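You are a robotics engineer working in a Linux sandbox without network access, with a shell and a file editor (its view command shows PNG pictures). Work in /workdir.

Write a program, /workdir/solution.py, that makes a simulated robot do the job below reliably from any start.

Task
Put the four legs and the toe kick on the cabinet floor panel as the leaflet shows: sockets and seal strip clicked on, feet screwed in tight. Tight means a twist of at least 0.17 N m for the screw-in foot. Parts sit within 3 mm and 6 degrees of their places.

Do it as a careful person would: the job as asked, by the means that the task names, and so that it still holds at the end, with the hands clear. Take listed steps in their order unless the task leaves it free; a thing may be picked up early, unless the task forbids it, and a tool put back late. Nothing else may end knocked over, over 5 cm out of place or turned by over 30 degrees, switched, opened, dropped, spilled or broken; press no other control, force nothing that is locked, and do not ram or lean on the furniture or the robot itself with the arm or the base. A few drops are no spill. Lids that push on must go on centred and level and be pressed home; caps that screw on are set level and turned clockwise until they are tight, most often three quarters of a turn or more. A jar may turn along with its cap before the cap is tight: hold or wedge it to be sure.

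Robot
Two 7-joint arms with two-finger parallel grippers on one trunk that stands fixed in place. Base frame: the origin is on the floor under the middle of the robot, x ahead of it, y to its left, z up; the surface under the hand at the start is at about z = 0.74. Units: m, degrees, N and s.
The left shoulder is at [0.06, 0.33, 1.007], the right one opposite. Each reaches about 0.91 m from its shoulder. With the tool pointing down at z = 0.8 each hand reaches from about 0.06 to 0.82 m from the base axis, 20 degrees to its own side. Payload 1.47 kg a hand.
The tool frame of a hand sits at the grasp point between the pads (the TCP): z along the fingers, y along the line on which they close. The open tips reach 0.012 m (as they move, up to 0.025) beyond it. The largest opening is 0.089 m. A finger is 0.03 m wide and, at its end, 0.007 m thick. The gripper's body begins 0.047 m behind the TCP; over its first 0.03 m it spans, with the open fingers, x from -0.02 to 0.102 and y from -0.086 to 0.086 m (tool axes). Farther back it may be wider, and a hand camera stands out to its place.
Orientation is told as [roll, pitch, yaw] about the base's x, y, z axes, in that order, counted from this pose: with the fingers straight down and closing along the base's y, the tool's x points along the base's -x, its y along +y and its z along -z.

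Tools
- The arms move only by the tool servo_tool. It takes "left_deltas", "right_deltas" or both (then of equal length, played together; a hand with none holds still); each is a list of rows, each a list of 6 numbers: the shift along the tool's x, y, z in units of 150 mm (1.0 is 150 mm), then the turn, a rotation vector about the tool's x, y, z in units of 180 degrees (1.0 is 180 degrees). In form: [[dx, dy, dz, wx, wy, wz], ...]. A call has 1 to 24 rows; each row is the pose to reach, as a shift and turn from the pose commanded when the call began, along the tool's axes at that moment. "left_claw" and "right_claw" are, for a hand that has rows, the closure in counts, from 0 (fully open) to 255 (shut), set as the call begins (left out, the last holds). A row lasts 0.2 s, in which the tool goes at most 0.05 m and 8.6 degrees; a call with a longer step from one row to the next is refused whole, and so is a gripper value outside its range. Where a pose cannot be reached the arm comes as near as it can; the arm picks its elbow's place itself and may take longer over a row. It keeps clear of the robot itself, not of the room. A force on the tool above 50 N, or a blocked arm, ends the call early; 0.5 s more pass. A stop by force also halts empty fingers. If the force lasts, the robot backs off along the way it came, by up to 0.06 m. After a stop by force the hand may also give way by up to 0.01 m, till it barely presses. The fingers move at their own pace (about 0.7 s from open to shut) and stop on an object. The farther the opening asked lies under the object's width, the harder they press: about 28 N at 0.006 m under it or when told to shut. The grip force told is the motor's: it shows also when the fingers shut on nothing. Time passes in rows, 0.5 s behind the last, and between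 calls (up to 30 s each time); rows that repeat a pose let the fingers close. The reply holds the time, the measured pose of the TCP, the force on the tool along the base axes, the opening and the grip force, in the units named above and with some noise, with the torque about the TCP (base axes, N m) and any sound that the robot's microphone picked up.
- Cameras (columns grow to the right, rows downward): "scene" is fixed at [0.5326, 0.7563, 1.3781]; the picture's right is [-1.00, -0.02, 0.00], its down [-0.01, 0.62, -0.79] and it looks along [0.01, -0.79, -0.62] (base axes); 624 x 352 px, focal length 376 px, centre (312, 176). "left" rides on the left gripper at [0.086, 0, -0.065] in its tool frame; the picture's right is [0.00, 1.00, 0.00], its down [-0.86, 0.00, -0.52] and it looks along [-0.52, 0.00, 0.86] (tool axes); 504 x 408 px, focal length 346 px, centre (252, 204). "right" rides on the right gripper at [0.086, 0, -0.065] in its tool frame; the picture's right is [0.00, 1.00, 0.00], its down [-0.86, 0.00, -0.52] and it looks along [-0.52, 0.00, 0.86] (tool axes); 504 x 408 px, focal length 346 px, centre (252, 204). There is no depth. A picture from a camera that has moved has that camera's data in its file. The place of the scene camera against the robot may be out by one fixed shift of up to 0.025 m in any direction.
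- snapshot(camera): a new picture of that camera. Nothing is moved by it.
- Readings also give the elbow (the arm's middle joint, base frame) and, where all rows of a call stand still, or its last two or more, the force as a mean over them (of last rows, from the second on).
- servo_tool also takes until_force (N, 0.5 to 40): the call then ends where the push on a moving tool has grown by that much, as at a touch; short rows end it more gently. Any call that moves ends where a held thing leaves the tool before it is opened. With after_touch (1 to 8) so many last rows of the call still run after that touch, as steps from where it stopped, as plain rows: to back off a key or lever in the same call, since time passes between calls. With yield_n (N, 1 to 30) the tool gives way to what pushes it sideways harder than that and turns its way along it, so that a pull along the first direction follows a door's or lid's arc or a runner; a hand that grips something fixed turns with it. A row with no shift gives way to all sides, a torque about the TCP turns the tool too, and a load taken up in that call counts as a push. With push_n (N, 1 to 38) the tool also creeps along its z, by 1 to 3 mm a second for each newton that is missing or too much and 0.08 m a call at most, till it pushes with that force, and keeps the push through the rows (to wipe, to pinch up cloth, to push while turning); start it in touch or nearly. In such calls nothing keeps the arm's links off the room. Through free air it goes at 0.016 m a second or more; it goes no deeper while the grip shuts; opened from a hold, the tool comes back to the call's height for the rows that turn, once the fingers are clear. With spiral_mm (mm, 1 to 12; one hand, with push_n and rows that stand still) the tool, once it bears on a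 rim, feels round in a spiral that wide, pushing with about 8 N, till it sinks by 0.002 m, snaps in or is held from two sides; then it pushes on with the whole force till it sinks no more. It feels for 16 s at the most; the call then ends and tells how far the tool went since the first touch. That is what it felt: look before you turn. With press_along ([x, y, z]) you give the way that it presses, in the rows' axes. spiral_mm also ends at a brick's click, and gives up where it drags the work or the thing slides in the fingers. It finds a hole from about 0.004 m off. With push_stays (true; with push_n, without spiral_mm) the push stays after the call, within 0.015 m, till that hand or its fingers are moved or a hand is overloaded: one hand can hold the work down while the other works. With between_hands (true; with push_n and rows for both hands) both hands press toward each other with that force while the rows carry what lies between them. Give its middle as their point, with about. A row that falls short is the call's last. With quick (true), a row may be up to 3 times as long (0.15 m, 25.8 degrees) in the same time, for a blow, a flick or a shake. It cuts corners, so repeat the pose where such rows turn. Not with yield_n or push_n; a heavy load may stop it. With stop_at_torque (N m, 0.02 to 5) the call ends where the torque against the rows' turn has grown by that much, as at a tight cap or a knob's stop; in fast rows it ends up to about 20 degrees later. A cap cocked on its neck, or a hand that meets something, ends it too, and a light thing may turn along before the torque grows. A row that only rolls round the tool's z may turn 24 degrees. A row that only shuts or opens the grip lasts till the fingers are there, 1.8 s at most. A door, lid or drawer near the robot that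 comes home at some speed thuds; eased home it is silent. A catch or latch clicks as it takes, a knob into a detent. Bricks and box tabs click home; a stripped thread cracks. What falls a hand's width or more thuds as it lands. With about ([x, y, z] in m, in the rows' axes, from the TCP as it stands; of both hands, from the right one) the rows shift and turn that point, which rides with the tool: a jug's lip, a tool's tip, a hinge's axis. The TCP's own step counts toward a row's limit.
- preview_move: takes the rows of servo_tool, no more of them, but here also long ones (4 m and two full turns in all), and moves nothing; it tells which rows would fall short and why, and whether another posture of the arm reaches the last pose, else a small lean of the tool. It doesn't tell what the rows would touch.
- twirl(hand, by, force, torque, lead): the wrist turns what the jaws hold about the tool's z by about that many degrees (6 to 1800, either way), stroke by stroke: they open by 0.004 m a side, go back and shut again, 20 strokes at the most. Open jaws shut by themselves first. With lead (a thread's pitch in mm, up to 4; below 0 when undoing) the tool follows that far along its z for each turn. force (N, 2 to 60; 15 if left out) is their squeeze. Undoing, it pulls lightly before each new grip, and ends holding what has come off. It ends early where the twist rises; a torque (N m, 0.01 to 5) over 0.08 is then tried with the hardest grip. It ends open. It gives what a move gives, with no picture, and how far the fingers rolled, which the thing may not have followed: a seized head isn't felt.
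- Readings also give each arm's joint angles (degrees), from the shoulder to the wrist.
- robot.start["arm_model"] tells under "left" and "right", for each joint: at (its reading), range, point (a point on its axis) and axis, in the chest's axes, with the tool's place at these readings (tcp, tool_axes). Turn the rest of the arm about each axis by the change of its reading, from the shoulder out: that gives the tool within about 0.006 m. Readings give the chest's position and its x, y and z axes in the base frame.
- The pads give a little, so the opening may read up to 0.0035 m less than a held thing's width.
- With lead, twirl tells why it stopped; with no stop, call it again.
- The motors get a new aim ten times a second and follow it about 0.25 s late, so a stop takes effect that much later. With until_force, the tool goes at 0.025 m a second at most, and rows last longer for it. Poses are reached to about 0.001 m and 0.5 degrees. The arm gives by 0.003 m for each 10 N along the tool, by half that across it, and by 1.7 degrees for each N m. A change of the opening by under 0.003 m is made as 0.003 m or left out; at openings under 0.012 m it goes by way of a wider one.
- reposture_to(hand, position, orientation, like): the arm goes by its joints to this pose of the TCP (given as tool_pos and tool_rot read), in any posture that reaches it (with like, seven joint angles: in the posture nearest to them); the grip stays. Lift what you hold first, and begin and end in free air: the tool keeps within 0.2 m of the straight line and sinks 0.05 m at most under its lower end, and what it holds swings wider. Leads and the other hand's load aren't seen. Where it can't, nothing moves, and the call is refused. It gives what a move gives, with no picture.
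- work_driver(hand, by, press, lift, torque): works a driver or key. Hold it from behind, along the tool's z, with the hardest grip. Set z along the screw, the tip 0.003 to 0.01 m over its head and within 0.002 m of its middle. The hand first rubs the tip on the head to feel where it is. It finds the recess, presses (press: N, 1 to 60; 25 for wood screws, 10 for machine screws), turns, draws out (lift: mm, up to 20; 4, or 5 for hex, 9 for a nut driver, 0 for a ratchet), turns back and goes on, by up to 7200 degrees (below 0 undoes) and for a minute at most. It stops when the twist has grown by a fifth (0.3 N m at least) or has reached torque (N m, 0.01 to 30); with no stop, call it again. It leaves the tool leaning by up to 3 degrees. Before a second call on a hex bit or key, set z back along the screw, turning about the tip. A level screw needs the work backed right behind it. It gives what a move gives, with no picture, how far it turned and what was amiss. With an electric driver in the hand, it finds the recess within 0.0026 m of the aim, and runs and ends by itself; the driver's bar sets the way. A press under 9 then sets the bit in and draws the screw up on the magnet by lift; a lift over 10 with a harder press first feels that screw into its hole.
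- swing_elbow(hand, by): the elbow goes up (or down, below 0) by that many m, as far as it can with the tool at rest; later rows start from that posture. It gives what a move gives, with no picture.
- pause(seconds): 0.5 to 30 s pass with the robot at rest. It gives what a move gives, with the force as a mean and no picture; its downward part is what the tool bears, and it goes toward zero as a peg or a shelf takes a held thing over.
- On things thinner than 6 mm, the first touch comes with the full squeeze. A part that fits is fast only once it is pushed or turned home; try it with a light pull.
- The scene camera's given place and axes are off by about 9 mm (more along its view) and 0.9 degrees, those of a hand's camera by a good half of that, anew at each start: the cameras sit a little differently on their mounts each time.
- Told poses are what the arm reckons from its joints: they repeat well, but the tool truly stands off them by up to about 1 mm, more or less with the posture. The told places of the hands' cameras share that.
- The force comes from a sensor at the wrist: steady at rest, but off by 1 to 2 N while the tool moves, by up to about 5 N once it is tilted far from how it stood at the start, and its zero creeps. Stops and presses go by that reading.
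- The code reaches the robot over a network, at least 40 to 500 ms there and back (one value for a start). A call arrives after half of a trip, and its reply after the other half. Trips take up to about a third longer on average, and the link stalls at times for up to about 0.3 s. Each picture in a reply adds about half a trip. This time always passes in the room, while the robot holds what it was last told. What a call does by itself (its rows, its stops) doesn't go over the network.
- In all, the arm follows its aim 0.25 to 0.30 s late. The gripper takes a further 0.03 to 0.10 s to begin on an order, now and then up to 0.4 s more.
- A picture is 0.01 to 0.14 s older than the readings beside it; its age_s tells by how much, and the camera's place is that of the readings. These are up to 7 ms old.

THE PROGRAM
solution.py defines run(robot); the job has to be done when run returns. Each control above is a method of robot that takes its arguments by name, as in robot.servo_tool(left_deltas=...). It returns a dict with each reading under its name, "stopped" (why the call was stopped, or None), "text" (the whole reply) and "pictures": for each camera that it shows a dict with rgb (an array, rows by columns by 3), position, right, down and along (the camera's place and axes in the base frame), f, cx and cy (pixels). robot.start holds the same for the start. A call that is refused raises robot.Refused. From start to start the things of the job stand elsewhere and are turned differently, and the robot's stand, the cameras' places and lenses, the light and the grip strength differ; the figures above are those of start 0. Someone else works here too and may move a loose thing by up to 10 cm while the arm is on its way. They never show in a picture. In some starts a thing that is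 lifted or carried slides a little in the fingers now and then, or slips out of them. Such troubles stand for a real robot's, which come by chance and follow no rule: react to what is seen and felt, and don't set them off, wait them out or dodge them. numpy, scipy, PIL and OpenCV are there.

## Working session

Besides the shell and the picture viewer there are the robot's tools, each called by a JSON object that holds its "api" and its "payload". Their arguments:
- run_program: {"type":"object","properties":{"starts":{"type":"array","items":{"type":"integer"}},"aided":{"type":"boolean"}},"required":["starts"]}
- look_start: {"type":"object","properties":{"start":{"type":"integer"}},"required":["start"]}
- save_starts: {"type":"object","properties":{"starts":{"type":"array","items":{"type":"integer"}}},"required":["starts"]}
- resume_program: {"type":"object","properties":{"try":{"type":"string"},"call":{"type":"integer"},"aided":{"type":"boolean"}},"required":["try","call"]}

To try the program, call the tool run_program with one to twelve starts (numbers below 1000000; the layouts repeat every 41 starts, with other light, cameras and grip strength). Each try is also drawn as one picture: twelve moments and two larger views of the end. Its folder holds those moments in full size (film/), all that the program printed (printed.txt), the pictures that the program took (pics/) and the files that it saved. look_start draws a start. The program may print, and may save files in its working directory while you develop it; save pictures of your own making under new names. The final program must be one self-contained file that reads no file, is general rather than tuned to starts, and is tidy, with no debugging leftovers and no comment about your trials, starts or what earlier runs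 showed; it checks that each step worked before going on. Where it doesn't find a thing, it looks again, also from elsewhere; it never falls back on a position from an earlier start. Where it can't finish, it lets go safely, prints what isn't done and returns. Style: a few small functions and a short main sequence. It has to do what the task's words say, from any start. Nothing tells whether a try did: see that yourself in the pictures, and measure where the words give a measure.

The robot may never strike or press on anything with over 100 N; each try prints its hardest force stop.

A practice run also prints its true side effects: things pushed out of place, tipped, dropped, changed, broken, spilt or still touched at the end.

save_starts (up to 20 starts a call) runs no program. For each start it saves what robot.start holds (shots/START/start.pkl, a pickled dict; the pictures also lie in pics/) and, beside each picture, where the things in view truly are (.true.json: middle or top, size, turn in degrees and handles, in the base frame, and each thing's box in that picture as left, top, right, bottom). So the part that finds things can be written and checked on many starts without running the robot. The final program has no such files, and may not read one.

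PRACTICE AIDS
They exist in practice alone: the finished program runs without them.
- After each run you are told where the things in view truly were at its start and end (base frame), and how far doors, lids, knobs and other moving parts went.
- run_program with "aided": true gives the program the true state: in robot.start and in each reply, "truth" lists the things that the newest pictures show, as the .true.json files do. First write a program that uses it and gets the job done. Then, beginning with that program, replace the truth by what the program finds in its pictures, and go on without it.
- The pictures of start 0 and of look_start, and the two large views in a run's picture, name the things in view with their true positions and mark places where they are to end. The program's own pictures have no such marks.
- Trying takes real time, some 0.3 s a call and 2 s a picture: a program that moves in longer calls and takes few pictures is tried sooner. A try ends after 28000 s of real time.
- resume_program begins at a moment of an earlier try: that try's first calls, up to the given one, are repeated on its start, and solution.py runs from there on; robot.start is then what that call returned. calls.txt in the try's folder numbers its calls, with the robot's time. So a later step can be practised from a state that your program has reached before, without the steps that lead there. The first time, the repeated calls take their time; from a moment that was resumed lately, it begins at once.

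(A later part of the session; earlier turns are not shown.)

View /workdir/dev/m.png

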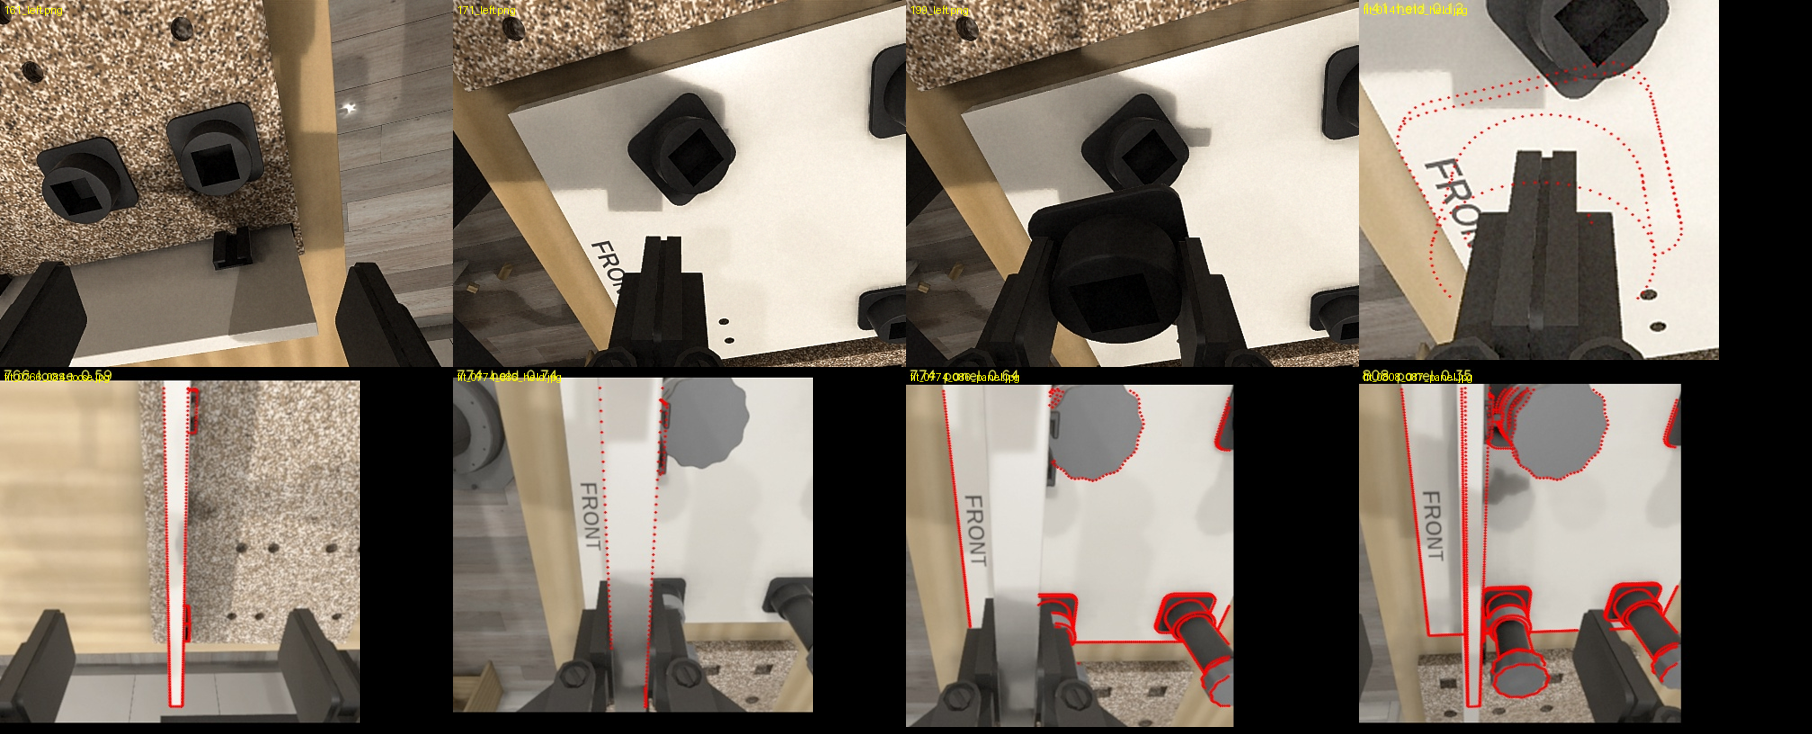

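```bash
cd /workdir; ls; wc -l src/*.py; cat src/a_geom.py src/b_models.py
```

```text
__pycache__
dev
pics
runs
shots
solution.py
src
start0
  161 src/a_geom.py
   84 src/b_models.py
  113 src/c_vision.py
  164 src/d_arm.py
   72 src/e_panel.py
   79 src/f_find.py
   63 src/g_plan.py
  130 src/h_job.py
  161 src/i_steps.py
   24 src/z_main.py
 1051 total
"""Assemble the cabinet base: sockets, tubes, clips, feet, toe kick and seal strip.

Each hand calibrates its camera on the holes of the floor panel.  Parts are
found by their outlines and measured by fitting edge models to the pictures,
before the grasp, in the fingers and once more when they are in place.
"""
import itertools
from dataclasses import dataclass

import cv2
import numpy as np
from scipy import ndimage
from scipy.optimize import least_squares
from scipy.spatial.transform import Rotation

inv = np.linalg.inv


class Trouble(Exception):
    """A step did not work; the message says what was seen or felt."""


# ---------------------------------------------------------------- poses

def pose(x=0.0, y=0.0, z=0.0, yaw=0.0, pitch=0.0, roll=0.0):
    result = np.eye(4)
    result[:3, :3] = Rotation.from_euler("xyz", [roll, pitch, yaw], degrees=True).as_matrix()
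    result[:3, 3] = x, y, z
    return result


def twist(shift, turn):
    """The pose made of a shift and a rotation vector."""
    result = pose(*shift)
    result[:3, :3] = Rotation.from_rotvec(turn).as_matrix()
    return result


def apply(frame, points):
    return np.asarray(points, float) @ frame[:3, :3].T + frame[:3, 3]


def turn_of(frame):
    return Rotation.from_matrix(frame[:3, :3]).as_rotvec()


def yaw_of(frame):
    return np.degrees(np.arctan2(frame[1, 0], frame[0, 0]))


def tilt_of(frame):
    return np.degrees(np.arccos(np.clip(frame[2, 2], -1.0, 1.0)))


def distance(a, b):
    return np.linalg.norm(a[:3, 3] - b[:3, 3])


def wrap(angle, period=360.0):
    return (angle + period / 2) % period - period / 2


def unit(vectors):
    return vectors / np.maximum(np.linalg.norm(vectors, axis=-1, keepdims=True), 1e-12)


DOWN = pose(pitch=180.0)


# ---------------------------------------------------------------- shapes

def circle(radius, x=0.0, y=0.0):
    angles = np.linspace(0.0, 2 * np.pi, np.size(radius) if np.ndim(radius) else 36, endpoint=False)
    return np.c_[x + radius * np.cos(angles), y + radius * np.sin(angles)]


def rectangle(width, depth, x=0.0, y=0.0, radius=0.0):
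    corners = np.array([[1, 1], [-1, 1], [-1, -1], [1, -1]]) * [width / 2 - radius, depth / 2 - radius]
    angles = np.radians(np.linspace(0, 90, 5 if radius else 1) + 90 * np.arange(4)[:, None])
    arcs = radius * np.stack([np.cos(angles), np.sin(angles)], -1)
    return (corners[:, None] + arcs).reshape(-1, 2) + [x, y]


def trace(corners, spacing=0.002):
    """Evenly spaced points along a line through the corners, and its direction there."""
    legs = np.diff(corners, axis=0)
    run = np.r_[0.0, np.cumsum(np.linalg.norm(legs, axis=1))]
    count = max(1, round(run[-1] / spacing))
    at = (np.arange(count) + 0.5) * run[-1] / count
    leg = np.searchsorted(run, at) - 1
    directions = unit(legs[leg])
    return np.c_[corners[leg] + directions * (at - run[leg])[:, None], directions]


def rim(outline, z=0.0):
    return trace(np.c_[np.vstack([outline, outline[:1]]), np.full(len(outline) + 1, z)])


class Prism:
    """A convex outline drawn out between two heights."""

    def __init__(self, outline, bottom, top=0.0, sharp=True):
        self.outline, self.bottom, self.top, self.sharp = outline, bottom, top, sharp
        sides = unit(np.roll(outline, -1, axis=0) - outline) @ [[0, -1, 0], [1, 0, 0]]
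        self.normals = np.vstack([sides, [0, 0, 1], [0, 0, -1]])
        self.offsets = np.r_[(sides[:, :2] * outline).sum(1), top, -bottom]
        self.corners = np.vstack([np.c_[outline, np.full(len(outline), z)] for z in (bottom, top)])
        self.rims = np.vstack([rim(outline, top), rim(outline, bottom)])

    def edges(self, eye):
        facing = (self.normals @ eye > self.offsets)[:-2]
        flanks = self.outline[facing != np.roll(facing, 1)]
        return np.vstack([self.rims] + [trace(np.array([[*p, self.bottom], [*p, self.top]])) for p in flanks])

    def hides(self, points, eye):
        room = self.offsets - 0.0003 - points @ self.normals.T
        rate = (eye - points) @ self.normals.T
        at = room / np.where(np.abs(rate) < 1e-12, 1e-12, rate)
        enter = np.where(rate <= -1e-12, at, 0.0).max(1)
        leave = np.where(rate > -1e-12, at, 1.0).min(1)
        return np.maximum(enter, 0.0) < leave

    def gap(self, points):
        return (points @ self.normals.T - self.offsets).max(1).min()


class Shape:
    """Convex solids, and further edges such as the rims of hollows."""

    def __init__(self, prisms, rims=()):
        self.prisms, self.rims = prisms, np.vstack([np.zeros((0, 6)), *rims])
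        self.corners = np.vstack([prism.corners for prism in prisms])

    def edges(self, eye):
        return np.vstack([prism.edges(eye) for prism in self.prisms if prism.sharp] + [self.rims])


class Thing:
    """A shape at a pose."""

    def __init__(self, shape, frame):
        self.shape, self.pose = shape, frame

    def edges(self, eye):
        edges = self.shape.edges(apply(inv(self.pose), eye))
        return np.c_[apply(self.pose, edges[:, :3]), edges[:, 3:] @ self.pose[:3, :3].T]

    def hides(self, points, eye):
        back = inv(self.pose)
        points, eye = apply(back, points), apply(back, eye)
        return np.any([prism.hides(points, eye) for prism in self.shape.prisms], axis=0)

    def gap(self, points):
        points = apply(inv(self.pose), points)
        return min(prism.gap(points) for prism in self.shape.prisms)

    def heights(self):
        z = apply(self.pose, self.shape.corners)[:, 2]
        return z.min(), z.max()


# ---------------------------------------------------------------- the parts
# Every part has its origin in the middle of its top face.  The panel's front is toward its -y.

TABLE = 0.740
LEGS = [(x, y) for y in (-0.055, 0.100) for x in (-0.105, 0.105)]
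HOLES = np.array([(x + peg, y, 0.0) for x, y in LEGS for peg in (-0.016, 0.016)])
PANEL = Shape([Prism(rectangle(0.305, 0.300), -0.018)], [rim(circle(0.0046, x, y)) for x, y, _ in HOLES])

SOCKET = Shape([Prism(circle(0.022), -0.020), Prism(rectangle(0.056, 0.056, radius=0.009), -0.024, -0.020)]
               + [Prism(circle(0.0045, x), -0.035, -0.024, sharp=False) for x in (-0.016, 0.016)],
               [rim(rectangle(0.0242, 0.0242))])
TUBE = Shape([Prism(circle(0.017), -0.055), Prism(rectangle(0.023, 0.023), -0.074, -0.055)], [rim(circle(0.0115))])
CLIP = Shape([Prism(circle(0.022), -0.016), Prism(rectangle(0.006, 0.010, y=-0.026), -0.016),
              Prism(rectangle(0.018, 0.003, y=-0.0325), -0.016)], [rim(circle(0.0175))])
LOBES = circle(0.0243 + 0.0007 * np.cos(np.arange(96) * np.pi / 4))
FOOT = Shape([Prism(circle(0.0238), -0.0145, sharp=False), Prism(circle(0.0098), -0.045, -0.0145)],
             [rim(LOBES), rim(LOBES, -0.0145)])
KICK = Shape([Prism(rectangle(0.300, 0.012), -0.096)]
             + [Prism(rectangle(0.026, 0.008, x, 0.010), -0.080, -0.053) for x in (-0.105, 0.105)])
STRIP = Shape([Prism(rectangle(0.300, 0.018), -0.013)])
BOARD = Thing(Shape([Prism(rectangle(4.0, 4.0), -0.5, sharp=False)]), pose(z=TABLE + 0.020))


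@dataclass(eq=False)
class Kind:
    """A kind of part, and how it is handled.  Lengths in m, angles in degrees."""
    name: str
    shape: Shape
    places: list       # where its tops belong, in the panel's frame
    stored: float      # the height of its top over the table while it is on its board
    symmetry: int      # it fits the same after this turn
    width: float       # between the fingers
    depth: float       # of the fingertips under its top
    holds: list        # the hand's yaw and its shift along the part's x
    entry: float       # it meets its mate this far above its place
    inside: float      # and is past the chamfer this far above it
    play: float        # it is turned this much each way where it catches
    fits: str = "loose"  # or "snug", or "clicks"
    spins: tuple = (0,)  # turns to try where its outline hardly tells them apart


def on_legs(z, count=4):
    return [pose(x, y, z) for x, y in LEGS[:count]]


ALL_ROUND = [(yaw, 0.0) for yaw in range(0, 360, 15)]
SOCKETS = Kind("socket", SOCKET, on_legs(0.024), 0.044, 180, 0.044, 0.017, ALL_ROUND, 0.011, 0.0075, 2.0, "clicks")
TUBES = Kind("tube", TUBE, on_legs(0.079), 0.079, 90, 0.034, 0.032, ALL_ROUND, 0.019, 0.012, 6.0, "snug",
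             (0, 15, 30, 45, 60, 75))
CLIPS = Kind("clip", CLIP, on_legs(0.040, 2), 0.036, 360, 0.044, 0.014,
             [hold for hold in ALL_ROUND if abs(wrap(hold[0], 180)) >= 45], 0.055, 0.050, 2.0)
FEET = Kind("foot", FOOT, on_legs(0.117), 0.051, 30, 0.049, 0.024, ALL_ROUND, 0.008, 0.003, 4.0, spins=(0, 10, 20))
KICKS = Kind("toe kick", KICK, [pose(0.0, -0.0977, 0.096)], 0.104, 360, 0.012, 0.036,
             [(180, 0.035), (0, -0.035)], 0.024, 0.017, 0.7, "snug")
STRIPS = Kind("seal strip", STRIP, [pose(0.0, -0.0977, 0.100)], 0.041, 180, 0.018, 0.017,
              [(0, 0.0), (180, 0.0)], 0.009, 0.004, 0.7, "clicks")
KINDS = SOCKETS, TUBES, CLIPS, FEET, KICKS, STRIPS


class Part(Thing):
    def __init__(self, kind, frame):
        super().__init__(kind.shape, frame)
        self.kind = kind

    def moved(self, motion):
        return Part(self.kind, motion @ self.pose)


def fingertip(opening):
    """How far the fingertips reach beyond the TCP; the fingers swing on 55 mm links."""
    return np.sqrt(0.055 ** 2 - (opening / 2 - 0.009) ** 2) - 0.030


def fingers(tool, opening):
    """The two fingers as things that get in the camera's way."""
    tip = fingertip(opening)
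    pad = np.array([[0.009, tip], [-0.009, tip], [-0.016, tip - 0.025], [-0.016, -0.06],
                    [0.016, -0.06], [0.016, tip - 0.025]])
    shape = Shape([Prism(pad, opening / 2 - 0.0005, opening / 2 + 0.008),
                   Prism(pad - [0.0, 0.012], opening / 2, opening / 2 + 0.013),
                   Prism(pad - [0.0, 0.030], opening / 2, opening / 2 + 0.035)])
    return [Thing(shape, tool @ pose(yaw=yaw, roll=90.0)) for yaw in (0.0, 180.0)]
```

```bash
cd /workdir; cat src/c_vision.py src/d_arm.py
```

```text
# ---------------------------------------------------------------- measuring in pictures

def camera_pose(picture):
    frame = pose(*picture["position"])
    axes = np.column_stack([picture["right"], picture["down"], picture["along"]])
    frame[:3, :3] = Rotation.from_matrix(axes).as_matrix()
    return frame


class View:
    """A picture with the pose of its camera, and the things in the hand that block the view."""

    def __init__(self, picture, mount, blockers=()):
        self.rgb = picture["rgb"].astype(np.float32)
        self.smooth = cv2.GaussianBlur(self.rgb, (0, 0), 0.7)
        self.told = camera_pose(picture)
        self.pose = self.told @ mount
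        self.focal = picture["f"]
        self.centre = np.array([picture["cx"], picture["cy"]]) - 0.5
        self.blockers = list(blockers)

    @property
    def eye(self):
        return self.pose[:3, 3]

    def project(self, points):
        local = apply(inv(self.pose), points)
        return self.centre + self.focal * local[..., :2] / np.maximum(local[..., 2:], 1e-3)

    def on_level(self, pixels, z):
        rays = np.c_[(pixels - self.centre) / self.focal, np.ones(len(pixels))] @ self.pose[:3, :3].T
        return self.eye + rays * (z - self.eye[2]) / rays[:, 2:]

    def shows(self, points, others=(), border=4):
        """Which points lie in the picture with nothing in front of them."""
        pixels = self.project(points)
        seen = ((pixels > border) & (pixels < np.array(self.rgb.shape[1::-1]) - 1 - border)).all(1)
        for thing in (*self.blockers, *others):
            if seen.any():
                seen[seen] = ~thing.hides(points[seen], self.eye)
        return seen


def sample(image, pixels):
    pixels = pixels.astype(np.float32)
    rows = pixels.reshape(len(pixels), -1, 2)
    values = cv2.remap(image, rows[..., 0], rows[..., 1], cv2.INTER_LINEAR, borderMode=cv2.BORDER_REPLICATE)
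    return values.reshape(pixels.shape[:-1] + image.shape[2:])


def seek_edges(view, pixels, along, reach):
    """Look across each expected edge: how far off the real one lies (px), and how clear it is (0 to 1)."""
    across = along @ [[0, 1], [-1, 0]]
    steps = np.arange(-reach - 3.0, reach + 3.1, 0.5)
    patch = sample(view.smooth, pixels[:, None, None] + steps[:, None, None] * across[:, None, None]
                   + np.linspace(-4, 4, 5)[:, None] * along[:, None, None])
    profile = patch.mean(2)
    slope = np.linalg.norm(profile[:, 2:] - profile[:, :-2], axis=2)[:, 4:-4]
    grain = ndimage.uniform_filter1d(np.linalg.norm(patch.std(2), axis=2), 3, axis=1)
    calm_side = np.minimum(grain[:, :-10], grain[:, 10:])
    clarity = slope / (2.0 + calm_side + 0.01 * profile[:, 5:-5].sum(2))
    peaks = (slope[:, 1:-1] >= slope[:, :-2]) & (slope[:, 1:-1] > slope[:, 2:])
    merit = peaks * np.minimum(clarity[:, 1:-1], 4.0) / (1 + (steps[6:-6] / reach) ** 2)
    best, rows = merit.argmax(1) + 1, np.arange(len(pixels))
    before, peak, after = (slope[rows, best + k] for k in (-1, 0, 1))
    offset = steps[best + 5] + np.clip(0.25 * (after - before) / (2 * peak - before - after + 1e-6), -0.25, 0.25)
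    return offset, np.clip(clarity[rows, best] - 0.5, 0.0, 1.0) * peaks[rows, best - 1]


def edge_errors(view, edges, pivot, reach):
    """Edge offsets, their clarity, and how they change with a shift and a turn about the pivot."""
    points = edges[:, :3]
    pixels = view.project(points)
    along = unit(view.project(points + 1e-4 * edges[:, 3:]) - pixels)
    offset, clarity = seek_edges(view, pixels, along, reach)
    across = along @ [[0, 1], [-1, 0]]
    by_shift = np.stack([((view.project(points + 1e-5 * axis) - pixels) * across).sum(1) / 1e-5
                         for axis in np.eye(3)], 1)
    return offset, clarity, np.c_[by_shift, np.cross(points - pivot, by_shift)]


def fit(things, views, slack, others=(), axes=np.eye(3), reaches=(8, 5, 3, 2, 2)):
    """Move the things together till their edges lie on those in the pictures.

    slack is how far they may be off along the axes (m) and about them (degrees).
    Returns the first thing's new pose and the share of the visible edges that was found.
    """
    pivot = things[0].pose[:3, 3]
    both = np.kron(np.eye(2), axes)
    prior = both @ np.diag(np.maximum(np.r_[slack[:3], np.radians(slack[3:])], 1e-6) ** -2.0) @ both.T
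    seen = []
    for view in views:
        edges = np.vstack([thing.edges(view.eye) for thing in things])
        edges = edges[view.shows(edges[:, :3], (*things, *others))]
        if len(edges):
            seen.append((view, edges))
    if sum(len(edges) for _, edges in seen) < 20:
        return things[0].pose, 0.0
    change, motion = np.zeros(6), np.eye(4)
    for reach in reaches:
        found = [edge_errors(view, np.c_[apply(motion, edges[:, :3]), edges[:, 3:] @ motion[:3, :3].T],
                             pivot + change[:3], reach) for view, edges in seen]
        offset, clarity, rates = (np.concatenate(column) for column in zip(*found))
        step = np.zeros(6)
        for spread in reach * np.array([1.0, 0.6, 0.4, 0.3, 0.3]):
            weighted = rates.T * 0.25 * clarity / (1 + ((offset - rates @ step) / spread) ** 2) ** 2
            step = np.linalg.solve(weighted @ rates + prior, weighted @ offset - prior @ change)
        change += step
        motion = twist(pivot + change[:3], change[3:]) @ pose(*-pivot)
    support = np.mean(clarity * (np.abs(offset - rates @ step) < 1.0))
    return motion @ things[0].pose, support


# ---------------------------------------------------------------- the arms

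CAMERA = pose(0.087, 0.0, -0.065, yaw=90.0, roll=-31.0)
OPEN = 0.0888
STRETCH = 0.638


def hand_pose(position, yaw, lean=0.0):
    """The tool pointing down, or leaning so that its fingers point to the camera's side."""
    return pose(*position, yaw, lean) @ DOWN


def raised(frame, height):
    return pose(z=height) @ frame


def drawn_back(tool):
    """The pose behind this one from which the camera sees what the fingers work on."""
    return tool @ pose(z=-0.10)


class Arm:
    """One arm with its gripper and camera."""

    def __init__(self, robot, side):
        self.robot, self.side = robot, side
        self.shoulder = np.add(robot.start["chest position"], robot.start["arm_model"][side]["point"][0])
        self.mount = np.eye(4)
        self.held = None
        self.sounds = []
        self.idle_force = np.zeros(3)
        self.read(robot.start)
        self.order = self.tool

    def read(self, reply):
        self.tool = pose(*reply[self.side + "_tool_pos"], *reply[self.side + "_tool_rot"][::-1]) @ DOWN
        self.force = reply[self.side + "_contact_force"] - self.idle_force
        self.torque = np.array(reply[self.side + "_ft_torque"])
        self.opening = reply[self.side + "_grip_width"]
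        if reply.get("heard"):
            self.sounds.append(str(reply["heard"]))
        return reply

    def stretch(self, tool):
        """The distance from the shoulder to the wrist that this pose needs."""
        offset = tool[:3, 3] - 0.247 * tool[:3, 2] - self.shoulder
        along = offset @ tool[:3, 2]
        return np.hypot(along, np.sqrt(max(offset @ offset - along ** 2, 0.0)) - 0.076)

    def within_reach(self, tool):
        while self.stretch(tool) > STRETCH:
            tool = pose(*0.002 * unit(self.shoulder - tool[:3, 3])[:2]) @ tool
        return tool

    def easy_yaw(self, position):
        """The yaw at which the last joint stands in the middle of its range."""
        x, y = position[:2] - self.shoulder[:2]
        return np.degrees(np.arctan2(y, x)) + 180.0

    def wind(self, tool):
        return wrap(yaw_of(tool @ DOWN) - self.easy_yaw(tool[:3, 3]))

    def line(self, start, end, step=0.045):
        """Poses from start to end; the wrist turns the way round that its range allows."""
        a, b = (np.r_[tool[:3, 3], self.easy_yaw(tool[:3, 3]) + self.wind(tool),
                      Rotation.from_matrix((tool @ DOWN)[:3, :3]).as_euler("xyz", degrees=True)[1::-1]]
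                for tool in (start, end))
        count = int(max(distance(start, end) / step, np.linalg.norm((b - a)[3:]) / 7.5)) + 1
        return [pose(*(a + (b - a) * k / count)) @ DOWN for k in range(1, count + 1)]

    def play(self, poses, opening=None, **options):
        """Run through the poses, in as many calls as that takes; returns why it was stopped, if it was."""
        if opening is not None:
            options[self.side + "_claw"] = int(np.clip(round((OPEN - opening) / 0.000349), 0, 255))
        for first in range(0, len(poses), 24):
            rows = poses[first:first + 24]
            steps = [inv(self.order) @ tool for tool in rows]
            options[self.side + "_deltas"] = [np.r_[s[:3, 3] / 0.15, turn_of(s) / np.pi].tolist() for s in steps]
            stopped = self.read(self.robot.servo_tool(**options))["stopped"]
            self.follow(rows, stopped)
            if stopped:
                return stopped
        return None

    def follow(self, rows, stopped):
        """Keep track of the commanded pose; a share of the arm's miss is made up for in the next move."""
        if stopped and "line" in stopped:
            self.order = min(rows, key=lambda tool: distance(tool, self.tool))
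            self.order = raised(self.order, self.tool[2, 3] - self.order[2, 3])
        elif stopped:
            self.order = self.tool
        elif np.linalg.norm(self.force) > 2.5:
            self.order = rows[-1]
        else:
            miss = inv(rows[-1]) @ self.tool
            share = 0.4 if np.linalg.norm(miss[:3, 3]) < 0.003 else 1.0
            self.order = rows[-1] @ twist(share * miss[:3, 3], share * turn_of(miss))

    def move(self, tool, step=0.045, **options):
        return self.play(self.line(self.order, tool, step), **options)

    def set_fingers(self, opening):
        self.play([self.order], opening)

    def bear(self, force):
        """Bring the downward push nearer to this force, and give way to side force and twist."""
        inward = unit((self.shoulder - self.tool[:3, 3]) * [1, 1, 0])
        lack = np.clip(force - self.force[2], -8.0, 8.0)
        shift = lack / 1700 * (0.33 * inward - [0, 0, 1]) + self.force * [1, 1, 0] / 2500
        goal = pose(*self.order[:3, 3] + shift, 1.2 * self.torque[2]) @ pose(*-self.order[:3, 3]) @ self.order
        path = self.line(self.order, goal, 0.002)
        self.play(path + path[-1:])

    def relax(self):
        self.move(self.tool, step=0.005)

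    def turn(self, pivot, angle, step, sink=0.0, **options):
        """Turn about the upright line through the pivot."""
        axis, count = pose(*pivot), int(np.ceil(abs(angle) / step))
        return self.play([axis @ pose(z=-sink * k / count, yaw=angle * k / count) @ inv(axis) @ self.order
                          for k in range(1, count + 1)], **options)

    def travel(self, goal, height, opening=None):
        """Go to the goal through free air, crossing over at this height or above."""
        corners = [self.order] + [raised(tool, max(0.0, height - tool[2, 3])) for tool in (self.order, goal)] + [goal]
        path = [self.within_reach(tool) for start, end in zip(corners, corners[1:])
                for tool in self.line(start, end, 0.04)]
        stopped = self.play(path, opening)
        if stopped:
            raise Trouble(f"the {self.side} arm was stopped: {stopped}")

    def park(self):
        place = self.shoulder + [0.24, 0.45 * self.shoulder[1], 0.03]
        return hand_pose(place, 180.0)

    def straighten(self):
        """Go to the parking place with the elbow up and the wrist unwound."""
        frame = self.park() @ DOWN
        self.read(self.robot.reposture_to(hand=self.side, position=frame[:3, 3].tolist(),
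                                          orientation=[0.0, 0.0, yaw_of(frame)],
                                          like=[0.0, -30.0, 0.0, 130.0, 0.0, 70.0, 0.0]))
        self.order = self.tool

    def load(self):
        """The held part where it is now."""
        return self.held.moved(self.tool)

    def snap(self):
        """Come to rest in free air and take a picture."""
        self.read(self.robot.pause(seconds=0.5))
        self.idle_force += self.force
        self.force = np.zeros(3)
        picture = self.robot.snapshot(camera=self.side)["pictures"][self.side]
        return View(picture, self.mount, fingers(self.tool, self.opening))

    def aim(self, target, reach, wind, lean):
        """The pose from which the camera looks at the target."""
        return hand_pose(target, self.easy_yaw(target) + wind, lean) @ pose(*-apply(CAMERA, [0, 0, reach]))

    def look(self, target, reach, wind=0.0, lean=30.0):
        self.travel(self.aim(target, reach, wind, lean), 0.93)
        return self.snap()
```

```bash
cd /workdir; cat src/e_panel.py src/f_find.py src/g_plan.py src/h_job.py
```

```text
# ---------------------------------------------------------------- the panel and the cameras' mounts

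def dark_spots(view):
    """The middles of small round dark spots on a bright ground."""
    grey = view.rgb.mean(2)
    ground = cv2.morphologyEx(grey, cv2.MORPH_CLOSE, cv2.getStructuringElement(cv2.MORPH_ELLIPSE, (31, 31)))
    shade = grey / np.maximum(ground, 1.0)
    _, labels, boxes, _ = cv2.connectedComponentsWithStats((shade < 0.6).astype(np.uint8))
    spots = []
    for label, (x, y, width, height, area) in enumerate(boxes):
        inside = min(x, y, grey.shape[1] - x - width, grey.shape[0] - y - height) > 4
        if inside and 0.55 * width * height < area and 10 < area < 600:
            window = np.s_[y - 4:y + height + 4, x - 4:x + width + 4]
            spot = ndimage.binary_dilation(labels[window] == label, iterations=2)
            around = ndimage.binary_dilation(spot, iterations=2) & ~spot
            if shade[window][around].min() > 0.68 and grey[window][around].mean() > 60:
                weight = spot * np.clip(0.75 - grey[window] / np.median(grey[window][around]), 0.0, 0.35)
                spots.append(np.add(ndimage.center_of_mass(weight)[::-1], [x - 4, y - 4]))
    return np.reshape(spots, (-1, 2))


def match_holes(view, spots, panel, slack):
    """Pair holes with spots, for the shift of the panel within the slack that pairs the most."""
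    offsets = view.on_level(spots, panel[2, 3]) - apply(panel, HOLES)[:, None]
    shifts = [np.zeros(3), *offsets[np.linalg.norm(offsets, axis=2) < slack]]
    holes, matches = max((np.nonzero(np.linalg.norm(offsets - shift, axis=2) < 0.009) for shift in shifts),
                         key=lambda pairs: len(pairs[0]))
    return holes, spots[matches]


def find_panel(view):
    """The panel's rough pose from its pattern of holes; its outline tells the front from the back."""
    spots = dark_spots(view)
    points = view.on_level(spots, TABLE + 0.018)
    best, best_merit = None, 0.0
        if abs(np.linalg.norm(b - a) - 0.210) > 0.010:
            continue
        for hole in HOLES[[0, 1, 4, 5]]:
            guess = pose(*a, np.degrees(np.arctan2(*(b - a)[1::-1]))) @ pose(*-hole)
            count = len(match_holes(view, spots, guess, 0.0)[0])
            if count >= 6 and (best is None or distance(best, guess) > 0.02):
                guess, support = fit([Thing(PANEL, guess)], [view], (0.005, 0.005, 0.005, 0, 0, 2))
                if support > best_merit:
                    best, best_merit = guess, support
    return best


def calibrate(arm, panel):
    """Find how the camera sits on the hand from the holes seen from several sides; returns the panel's pose."""
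    middle = apply(panel, HOLES.mean(0))
    sights = []
    for reach, wind, lean in ((0.32, 130, 0), (0.34, 70, 20), (0.24, 20, 45), (0.36, -10, 35),
                              (0.34, -70, 20), (0.30, -130, 0)):
        view = arm.look(middle, reach, wind * np.sign(arm.shoulder[1]), lean)
        sights.append((view, *match_holes(view, dark_spots(view), panel, 0.04)))

    def errors(values):
        misses = []
        for view, holes, spots in sights:
            view.pose = view.told @ twist(values[:3], values[3:6])
            misses.append(view.project(apply(pose(*values[6:]), HOLES[holes])) - spots)
        return np.r_[np.concatenate(misses).ravel(), values[:3] / 0.03, values[3:6] / 0.05]

    result = least_squares(errors, np.r_[np.zeros(6), panel[:3, 3], yaw_of(panel)], x_scale="jac", loss="cauchy")
    LOG.note("calibrate", arm.side, [len(s[1]) for s in sights], result.x, np.sqrt(np.mean(result.fun ** 2)))  # dev
    if len(result.fun) < 50 or np.percentile(np.abs(result.fun), 90) > 0.8:
        raise Trouble("the holes of the panel do not agree between the pictures")
    arm.mount = twist(result.x[:3], result.x[3:6])
    return pose(*result.x[6:])


# ---------------------------------------------------------------- finding parts

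CELL = 0.002


class Map:
    """The views of a stretch of the table, laid on level planes to match outlines in."""

    def __init__(self, views, middle, span):
        self.views, self.fields = views, {}
        steps = np.arange(-span, span, CELL)
        self.grid = np.stack(np.meshgrid(middle[0] + steps, middle[1] + steps, [0.0]), -1)[:, :, 0]
        self.tones = []
        for view in views:
            red, green, blue = cv2.GaussianBlur(view.rgb, (0, 0), 1.2).transpose(2, 0, 1) + 10.0
            self.tones.append(np.dstack([0.25 * np.log(green), (red - blue) / (red + blue)]))

    def field(self, z):
        """The direction of the edges on this level, as complex numbers of twice its angle."""
        if z not in self.fields:
            total, count = 0.0, 0
            for view, tones in zip(self.views, self.tones):
                pixels = view.project(self.grid + [0.0, 0.0, z])
                by_y, by_x = np.gradient(sample(tones, pixels), axis=(0, 1))
                slopes = (by_y - 1j * by_x) ** 2
                inside = ((pixels > 0) & (pixels < tones.shape[1::-1])).all(2)
                total = total + inside * slopes.sum(2) / (np.abs(slopes).sum(2) + 0.025 ** 2)
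                count = count + inside
            self.fields[z] = ndimage.gaussian_filter(total / np.maximum(count, 2), 0.7)
        return self.fields[z]

    def score(self, thing):
        """How well the thing's outline from above fits with its origin over each cell."""
        eye = thing.pose[:3, 3] + [0.0, 0.0, 0.3]
        edges = thing.edges(eye)
        edges = edges[~thing.hides(edges[:, :3], eye) & (np.abs(edges[:, 5]) < 0.7)]
        cells = np.round(edges[:, 1::-1] / CELL).astype(int)
        size, levels = np.abs(cells).max(), np.round(edges[:, 2] / 0.004) * 0.004
        total = 0.0
        for z in np.unique(levels):
            kernel = np.zeros((2 * size + 1, 2 * size + 1), complex)
            np.add.at(kernel, tuple(cells[levels == z].T + size), (edges[levels == z, 3:5] @ [1, 1j]) ** 2)
            total = total + sum(cv2.filter2D(part(self.field(z)), -1, part(kernel), borderType=cv2.BORDER_CONSTANT)
                                for part in (np.real, np.imag))
        return total / len(edges)

    def matches(self, shape, frames, count):
        """The best places for the shape in any of these attitudes."""
        scores = np.array([self.score(Thing(shape, frame)) for frame in frames])
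        best = scores.max(0)
        peaks = np.argwhere(best == ndimage.maximum_filter(best, 15))
        peaks = peaks[np.argsort(-best[tuple(peaks.T)])[:count]]
        return [(best[y, x], pose(*self.grid[y, x]) @ frames[scores[:, y, x].argmax()]) for y, x in peaks]


def find_parts(kind, views, middle, span, known):
    """The parts of this kind that stand in the views and are none of the known things."""
    small = kind.width > 0.02
    yaws = {SOCKETS: np.arange(-135, -45, 15), TUBES: [0], FEET: [0, 10, 20]}.get(kind, np.arange(0, 360, 10 if small else 1.5))
    frames = [pose(z=TABLE + kind.stored, yaw=yaw) for yaw in yaws]
    found = []
    for score, frame in Map(views, middle, span).matches(kind.shape, frames, len(kind.places) + 2):
        frame, support = fit([Part(kind, frame)], views, (0.003, 0.003, 0.002, 0, 0, 5), [BOARD])
        LOG.note("candidate", kind.name, desc(frame), round(score, 2), round(support, 2))  # dev
        if score + support > 0.92 and all(distance(frame, other.pose) > (0.03 if small else 0.1)
                                           for other in known + found if other.kind is kind):
            found.append(Part(kind, frame))
    return found[:len(kind.places)]


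def turn_with_row(tubes):
    """The square ends of the tubes are hidden in their board; they lie along the row that the tubes form."""
    ways = np.array([np.degrees(np.arctan2(*(a.pose - b.pose)[1::-1, 3])) for a, b in itertools.combinations(tubes, 2)])
    if len(ways):
        yaw = min(ways, key=lambda way: np.abs(wrap(ways - way, 90)).sum())
        for tube in tubes:
            tube.pose = pose(*tube.pose[:3, 3], yaw)


# ---------------------------------------------------------------- choosing the hand and the grip

LEANS = (0, 7, 14, 21, 28)
SPREAD = 0.018


def grip(kind, yaw, shift, lean):
    """The tool's pose in the frame of the part that it holds."""
    height = 0.009 * np.sin(np.radians(lean)) - kind.depth / 2
    return hand_pose([shift, 0.0, height], yaw, lean) @ pose(z=kind.depth / 2 - fingertip(kind.width))


def hand_points(opening):
    """Points on the outside of the fingers, the gripper's body and the camera, in the tool's frame."""
    tip, side = fingertip(opening), opening / 2
    rings = [(0.010, side, tip), (0.010, side + 0.008, tip), (0.016, side + 0.013, tip - 0.025),
             (0.016, side + 0.030, -0.025)] + [(0.020, y, -0.047) for y in np.linspace(0.01, side + 0.042, 5)]
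    points = [(a * x, b * y, z) for x, y, z in rings for a in (-1, 0, 1) for b in (-1, 1)]
    return np.array(points + [(x, y, -0.047) for x in (0.04, 0.06, 0.08, 0.102) for y in (-0.02, 0.0, 0.02)])


def strain(arm, tool, kind, obstacles):
    """How awkward this pose is for the arm and the open hand; infinite where it will not do."""
    stretch, wind = arm.stretch(raised(tool, 0.025)), abs(arm.wind(tool))
    if stretch > STRETCH - 0.004 or wind > 150:
        return np.inf
    points = apply(tool, hand_points(kind.width + SPREAD))
    gap = min((thing.gap(points) for thing in obstacles), default=1.0)
    if gap < 0.003:
        return np.inf
    return (max(0.0, stretch - 0.59) / 0.03) ** 2 + (max(0.0, wind - 100) / 40) ** 2 + (max(0.0, 0.015 - gap) / 0.008) ** 2


def near(things, frame):
    return [thing for thing in things if thing.gap(frame[None, :3, 3]) < 0.13 and thing.pose is not frame]


def turned_places(kind, place):
    return [place @ pose(yaw=yaw) for yaw in range(0, 360, kind.symmetry)]


def best_way(job, kind, place):
    """The cheapest way to bring a part to this place: its cost, the arm, the part, the grip and the part's turn."""
    best = (np.inf,)
    things = job.things()
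    around = near(things, job.panel @ place)
    inward = unit(job.panel[:3, 3] - (job.panel @ place)[:3, 3])
    for lean, arm, (yaw, shift) in itertools.product(LEANS, job.arms, kind.holds):
        hold = grip(kind, yaw, shift, lean)
        cost = lean / 7.0 + 0.3 * (arm is not job.busy)
        if cost >= best[0]:
            continue
        tools = [(job.panel @ turned @ hold, turned) for turned in turned_places(kind, place)]
        putting, turned = min(((strain(arm, tool, kind, around) + 0.5 * (1 + tool[:3, 0] @ inward), turned)
                               for tool, turned in tools), key=lambda option: option[0])
        for part in job.loose:
            if part.kind is kind and cost + putting < best[0]:
                total = cost + putting + strain(arm, part.pose @ hold, kind, near(things, part.pose))
                if total < best[0]:
                    best = total, arm, part, hold, turned
    return best


# ---------------------------------------------------------------- the state of the work

class Job:
    """What is known about the work: the panel, the parts on it, and the loose parts."""

    def __init__(self, robot):
        self.arms = [Arm(robot, side) for side in ("left", "right")]
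        self.busy = self.arms[0]
        self.panel = None
        self.mounted, self.loose = [], []

    def assembly(self):
        return [Thing(PANEL, self.panel)] + [part.moved(self.panel) for part in self.mounted]

    def things(self):
        return self.assembly()[1:] + self.loose

    def vacant(self, kind):
        return [place for place in kind.places
                if not any(part.kind is kind and distance(part.pose, place) < 0.03 for part in self.mounted)]

    def go(self, arm, goal, opening=None):
        """Take this arm to the goal over everything on the table, after the other has made room."""
        if arm is not self.busy:
            self.go(self.busy, self.busy.park())
            self.busy.straighten()
            self.busy = arm
        hang = arm.tool[2, 3] - arm.load().heights()[0] if arm.held else 0.0
        top = max([TABLE + KICKS.stored] + [part.heights()[1] for part in self.things()])
        arm.travel(goal, top + max(hang, 0.025) + 0.03, opening)

    def look(self, arm, tool):
        self.go(arm, tool, None if arm.held else OPEN)
        return arm.snap()


def set_up(job):
    """Find the panel, and calibrate each camera on it before that hand looks over its board."""
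    for arm in job.arms:
        arm.straighten()
    for arm in job.arms:
        for x, y in (0.54, 0.02), (0.44, 0.0), (0.60, 0.12), (0.58, -0.12), (0.42, 0.12), (0.42, -0.12):
            if job.panel is None:
                job.panel = find_panel(job.look(arm, arm.aim(np.array([x, y, TABLE]), 0.46, 20.0, 30.0)))
        if job.panel is None:
            raise Trouble("the floor panel was not found")
        job.go(arm, arm.park())
        job.panel = calibrate(arm, job.panel)
        survey(job, arm)


def survey(job, arm):
    side = np.sign(arm.shoulder[1])
    middle = job.panel[:3, 3] + [-0.015, 0.31 * side, 0.0]
    views = [job.look(arm, arm.aim(middle, 0.40, wind * side, lean)) for wind, lean in ((-70, 25), (0, 15), (70, 15))]
    for kind in (SOCKETS, CLIPS, KICKS) if side > 0 else (TUBES, FEET, STRIPS):
        job.loose = [part for part in job.loose if part.kind is not kind]
        job.loose += find_parts(kind, views, middle, 0.28, job.loose)[:len(job.vacant(kind))]
    if side < 0:
        turn_with_row([part for part in job.loose if part.kind is TUBES])


def best_fit(part, frames, views, slack, others=(), axes=np.eye(3)):
    """The best of the fits that start at these poses; other turns of the part have to be clearly better."""
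    fits = [(*fit([Part(part.kind, frame @ pose(yaw=spin))], views, slack, others, axes), spin)
            for frame in frames for spin in part.kind.spins]
    return max(fits, key=lambda result: result[1] - 0.03 * bool(result[2]))[:2]


def measure_loose(job, part, views):
    others = [BOARD] + near(job.things(), part.pose)
    frame, support = best_fit(part, [part.pose], views, (0.003, 0.003, 0.001, 0, 0, 3), others)
    LOG.note("loose", part.kind.name, desc(inv(part.pose) @ frame), round(support, 2))  # dev
    LOG.draw(views[-1], [Part(part.kind, frame)], others, "loose %.2f" % support)  # dev
    if support < 0.3:
        raise Trouble(f"the {part.kind.name} is not where it was")
    part.pose = frame


def measure_held(arm, view):
    """Fit the held part, which may have slid or turned between the fingers."""
    kind, load = arm.held.kind, arm.load()
    slack, axes = (0.002, 0.001, 0.002, 0.5, 2, 10), arm.tool[:3, :3]
    frame, support = best_fit(load, [load.pose, raised(load.pose, -0.003)], [view], slack, axes=axes)
    if support < 0.6:
        grasp = arm.tool @ pose(z=fingertip(kind.width) - kind.depth / 2)
        starts = [grasp @ pose(x, 0.0, z, pitch=pitch) @ inv(grasp) @ load.pose for x in (-0.005, 0.0, 0.005)
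                  for z in np.arange(-0.008, kind.depth, 0.004) for pitch in (-16, -8, 0, 8, 16)]
        wide = best_fit(load, starts, [view], slack, axes=axes)
        LOG.note("held-wide", round(support, 2), round(wide[1], 2), desc(inv(frame) @ wide[0]))  # dev
        if wide[1] > support + 0.05:
            frame, support = wide
    LOG.note("held", kind.name, "in tool", desc(inv(arm.tool) @ frame @ DOWN), "moved", desc(inv(load.pose) @ frame), round(support, 2))  # dev
    LOG.draw(view, [Part(kind, frame)], [], "held %.2f" % support)  # dev
    if support < 0.35:
        raise Trouble(f"the {kind.name} is not seen between the fingers")
    arm.held.pose = inv(arm.tool) @ frame


def measure_panel(job, arm, view):
    """Fit the panel with all that is on it; returns its pose as this view has it."""
    others = job.loose + ([arm.load()] if arm.held else [])
    frame, support = fit(job.assembly(), [view], (0.003, 0.003, 0.001, 0.1, 0.1, 1), others)
    if support < 0.55:
        wide = fit(job.assembly(), [view], (0.01, 0.01, 0.001, 0.1, 0.1, 3), others, reaches=(20, 14, 8, 5, 3, 2, 2))
        LOG.note("wide", round(support, 2), round(wide[1], 2))  # dev
        frame, support = max((frame, support), wide, key=lambda result: result[1])
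    LOG.note("panel", desc(frame), round(support, 2))  # dev
    LOG.draw(view, [Thing(PANEL, frame)] + [part.moved(frame) for part in job.mounted], others, "panel %.2f" % support)  # dev
    if support < 0.4:
        raise Trouble("the panel is not where it was")
    job.panel = pose(*frame[:3, 3], yaw_of(frame))
    return frame


def measure_goal(job, arm, view, place):
    """Where the held part has to go, from the panel and the part that takes it."""
    panel = measure_panel(job, arm, view)
    goal = pose(*(panel @ place)[:3, 3], yaw_of(panel @ place))
    mate = {TUBES: SOCKETS, CLIPS: TUBES, FEET: TUBES, STRIPS: KICKS}.get(arm.held.kind)
    parts = [part.moved(panel) for part in job.mounted]
    for part in parts:
        if part.kind is mate and np.linalg.norm((part.pose - goal)[:2, 3]) < 0.02:
            others = [arm.load()] + near(parts, part.pose)
            frame, support = fit([part], [view], (0.001, 0.001, 0.0003, 0, 0, 0.5), others, reaches=(3, 2, 2))
            LOG.note("mate", desc(inv(part.pose) @ frame), round(support, 2))  # dev
            goal = pose(*frame[:2, 3], goal[2, 3], yaw_of(goal) + wrap(yaw_of(frame) - yaw_of(part.pose)))
    return goal
```

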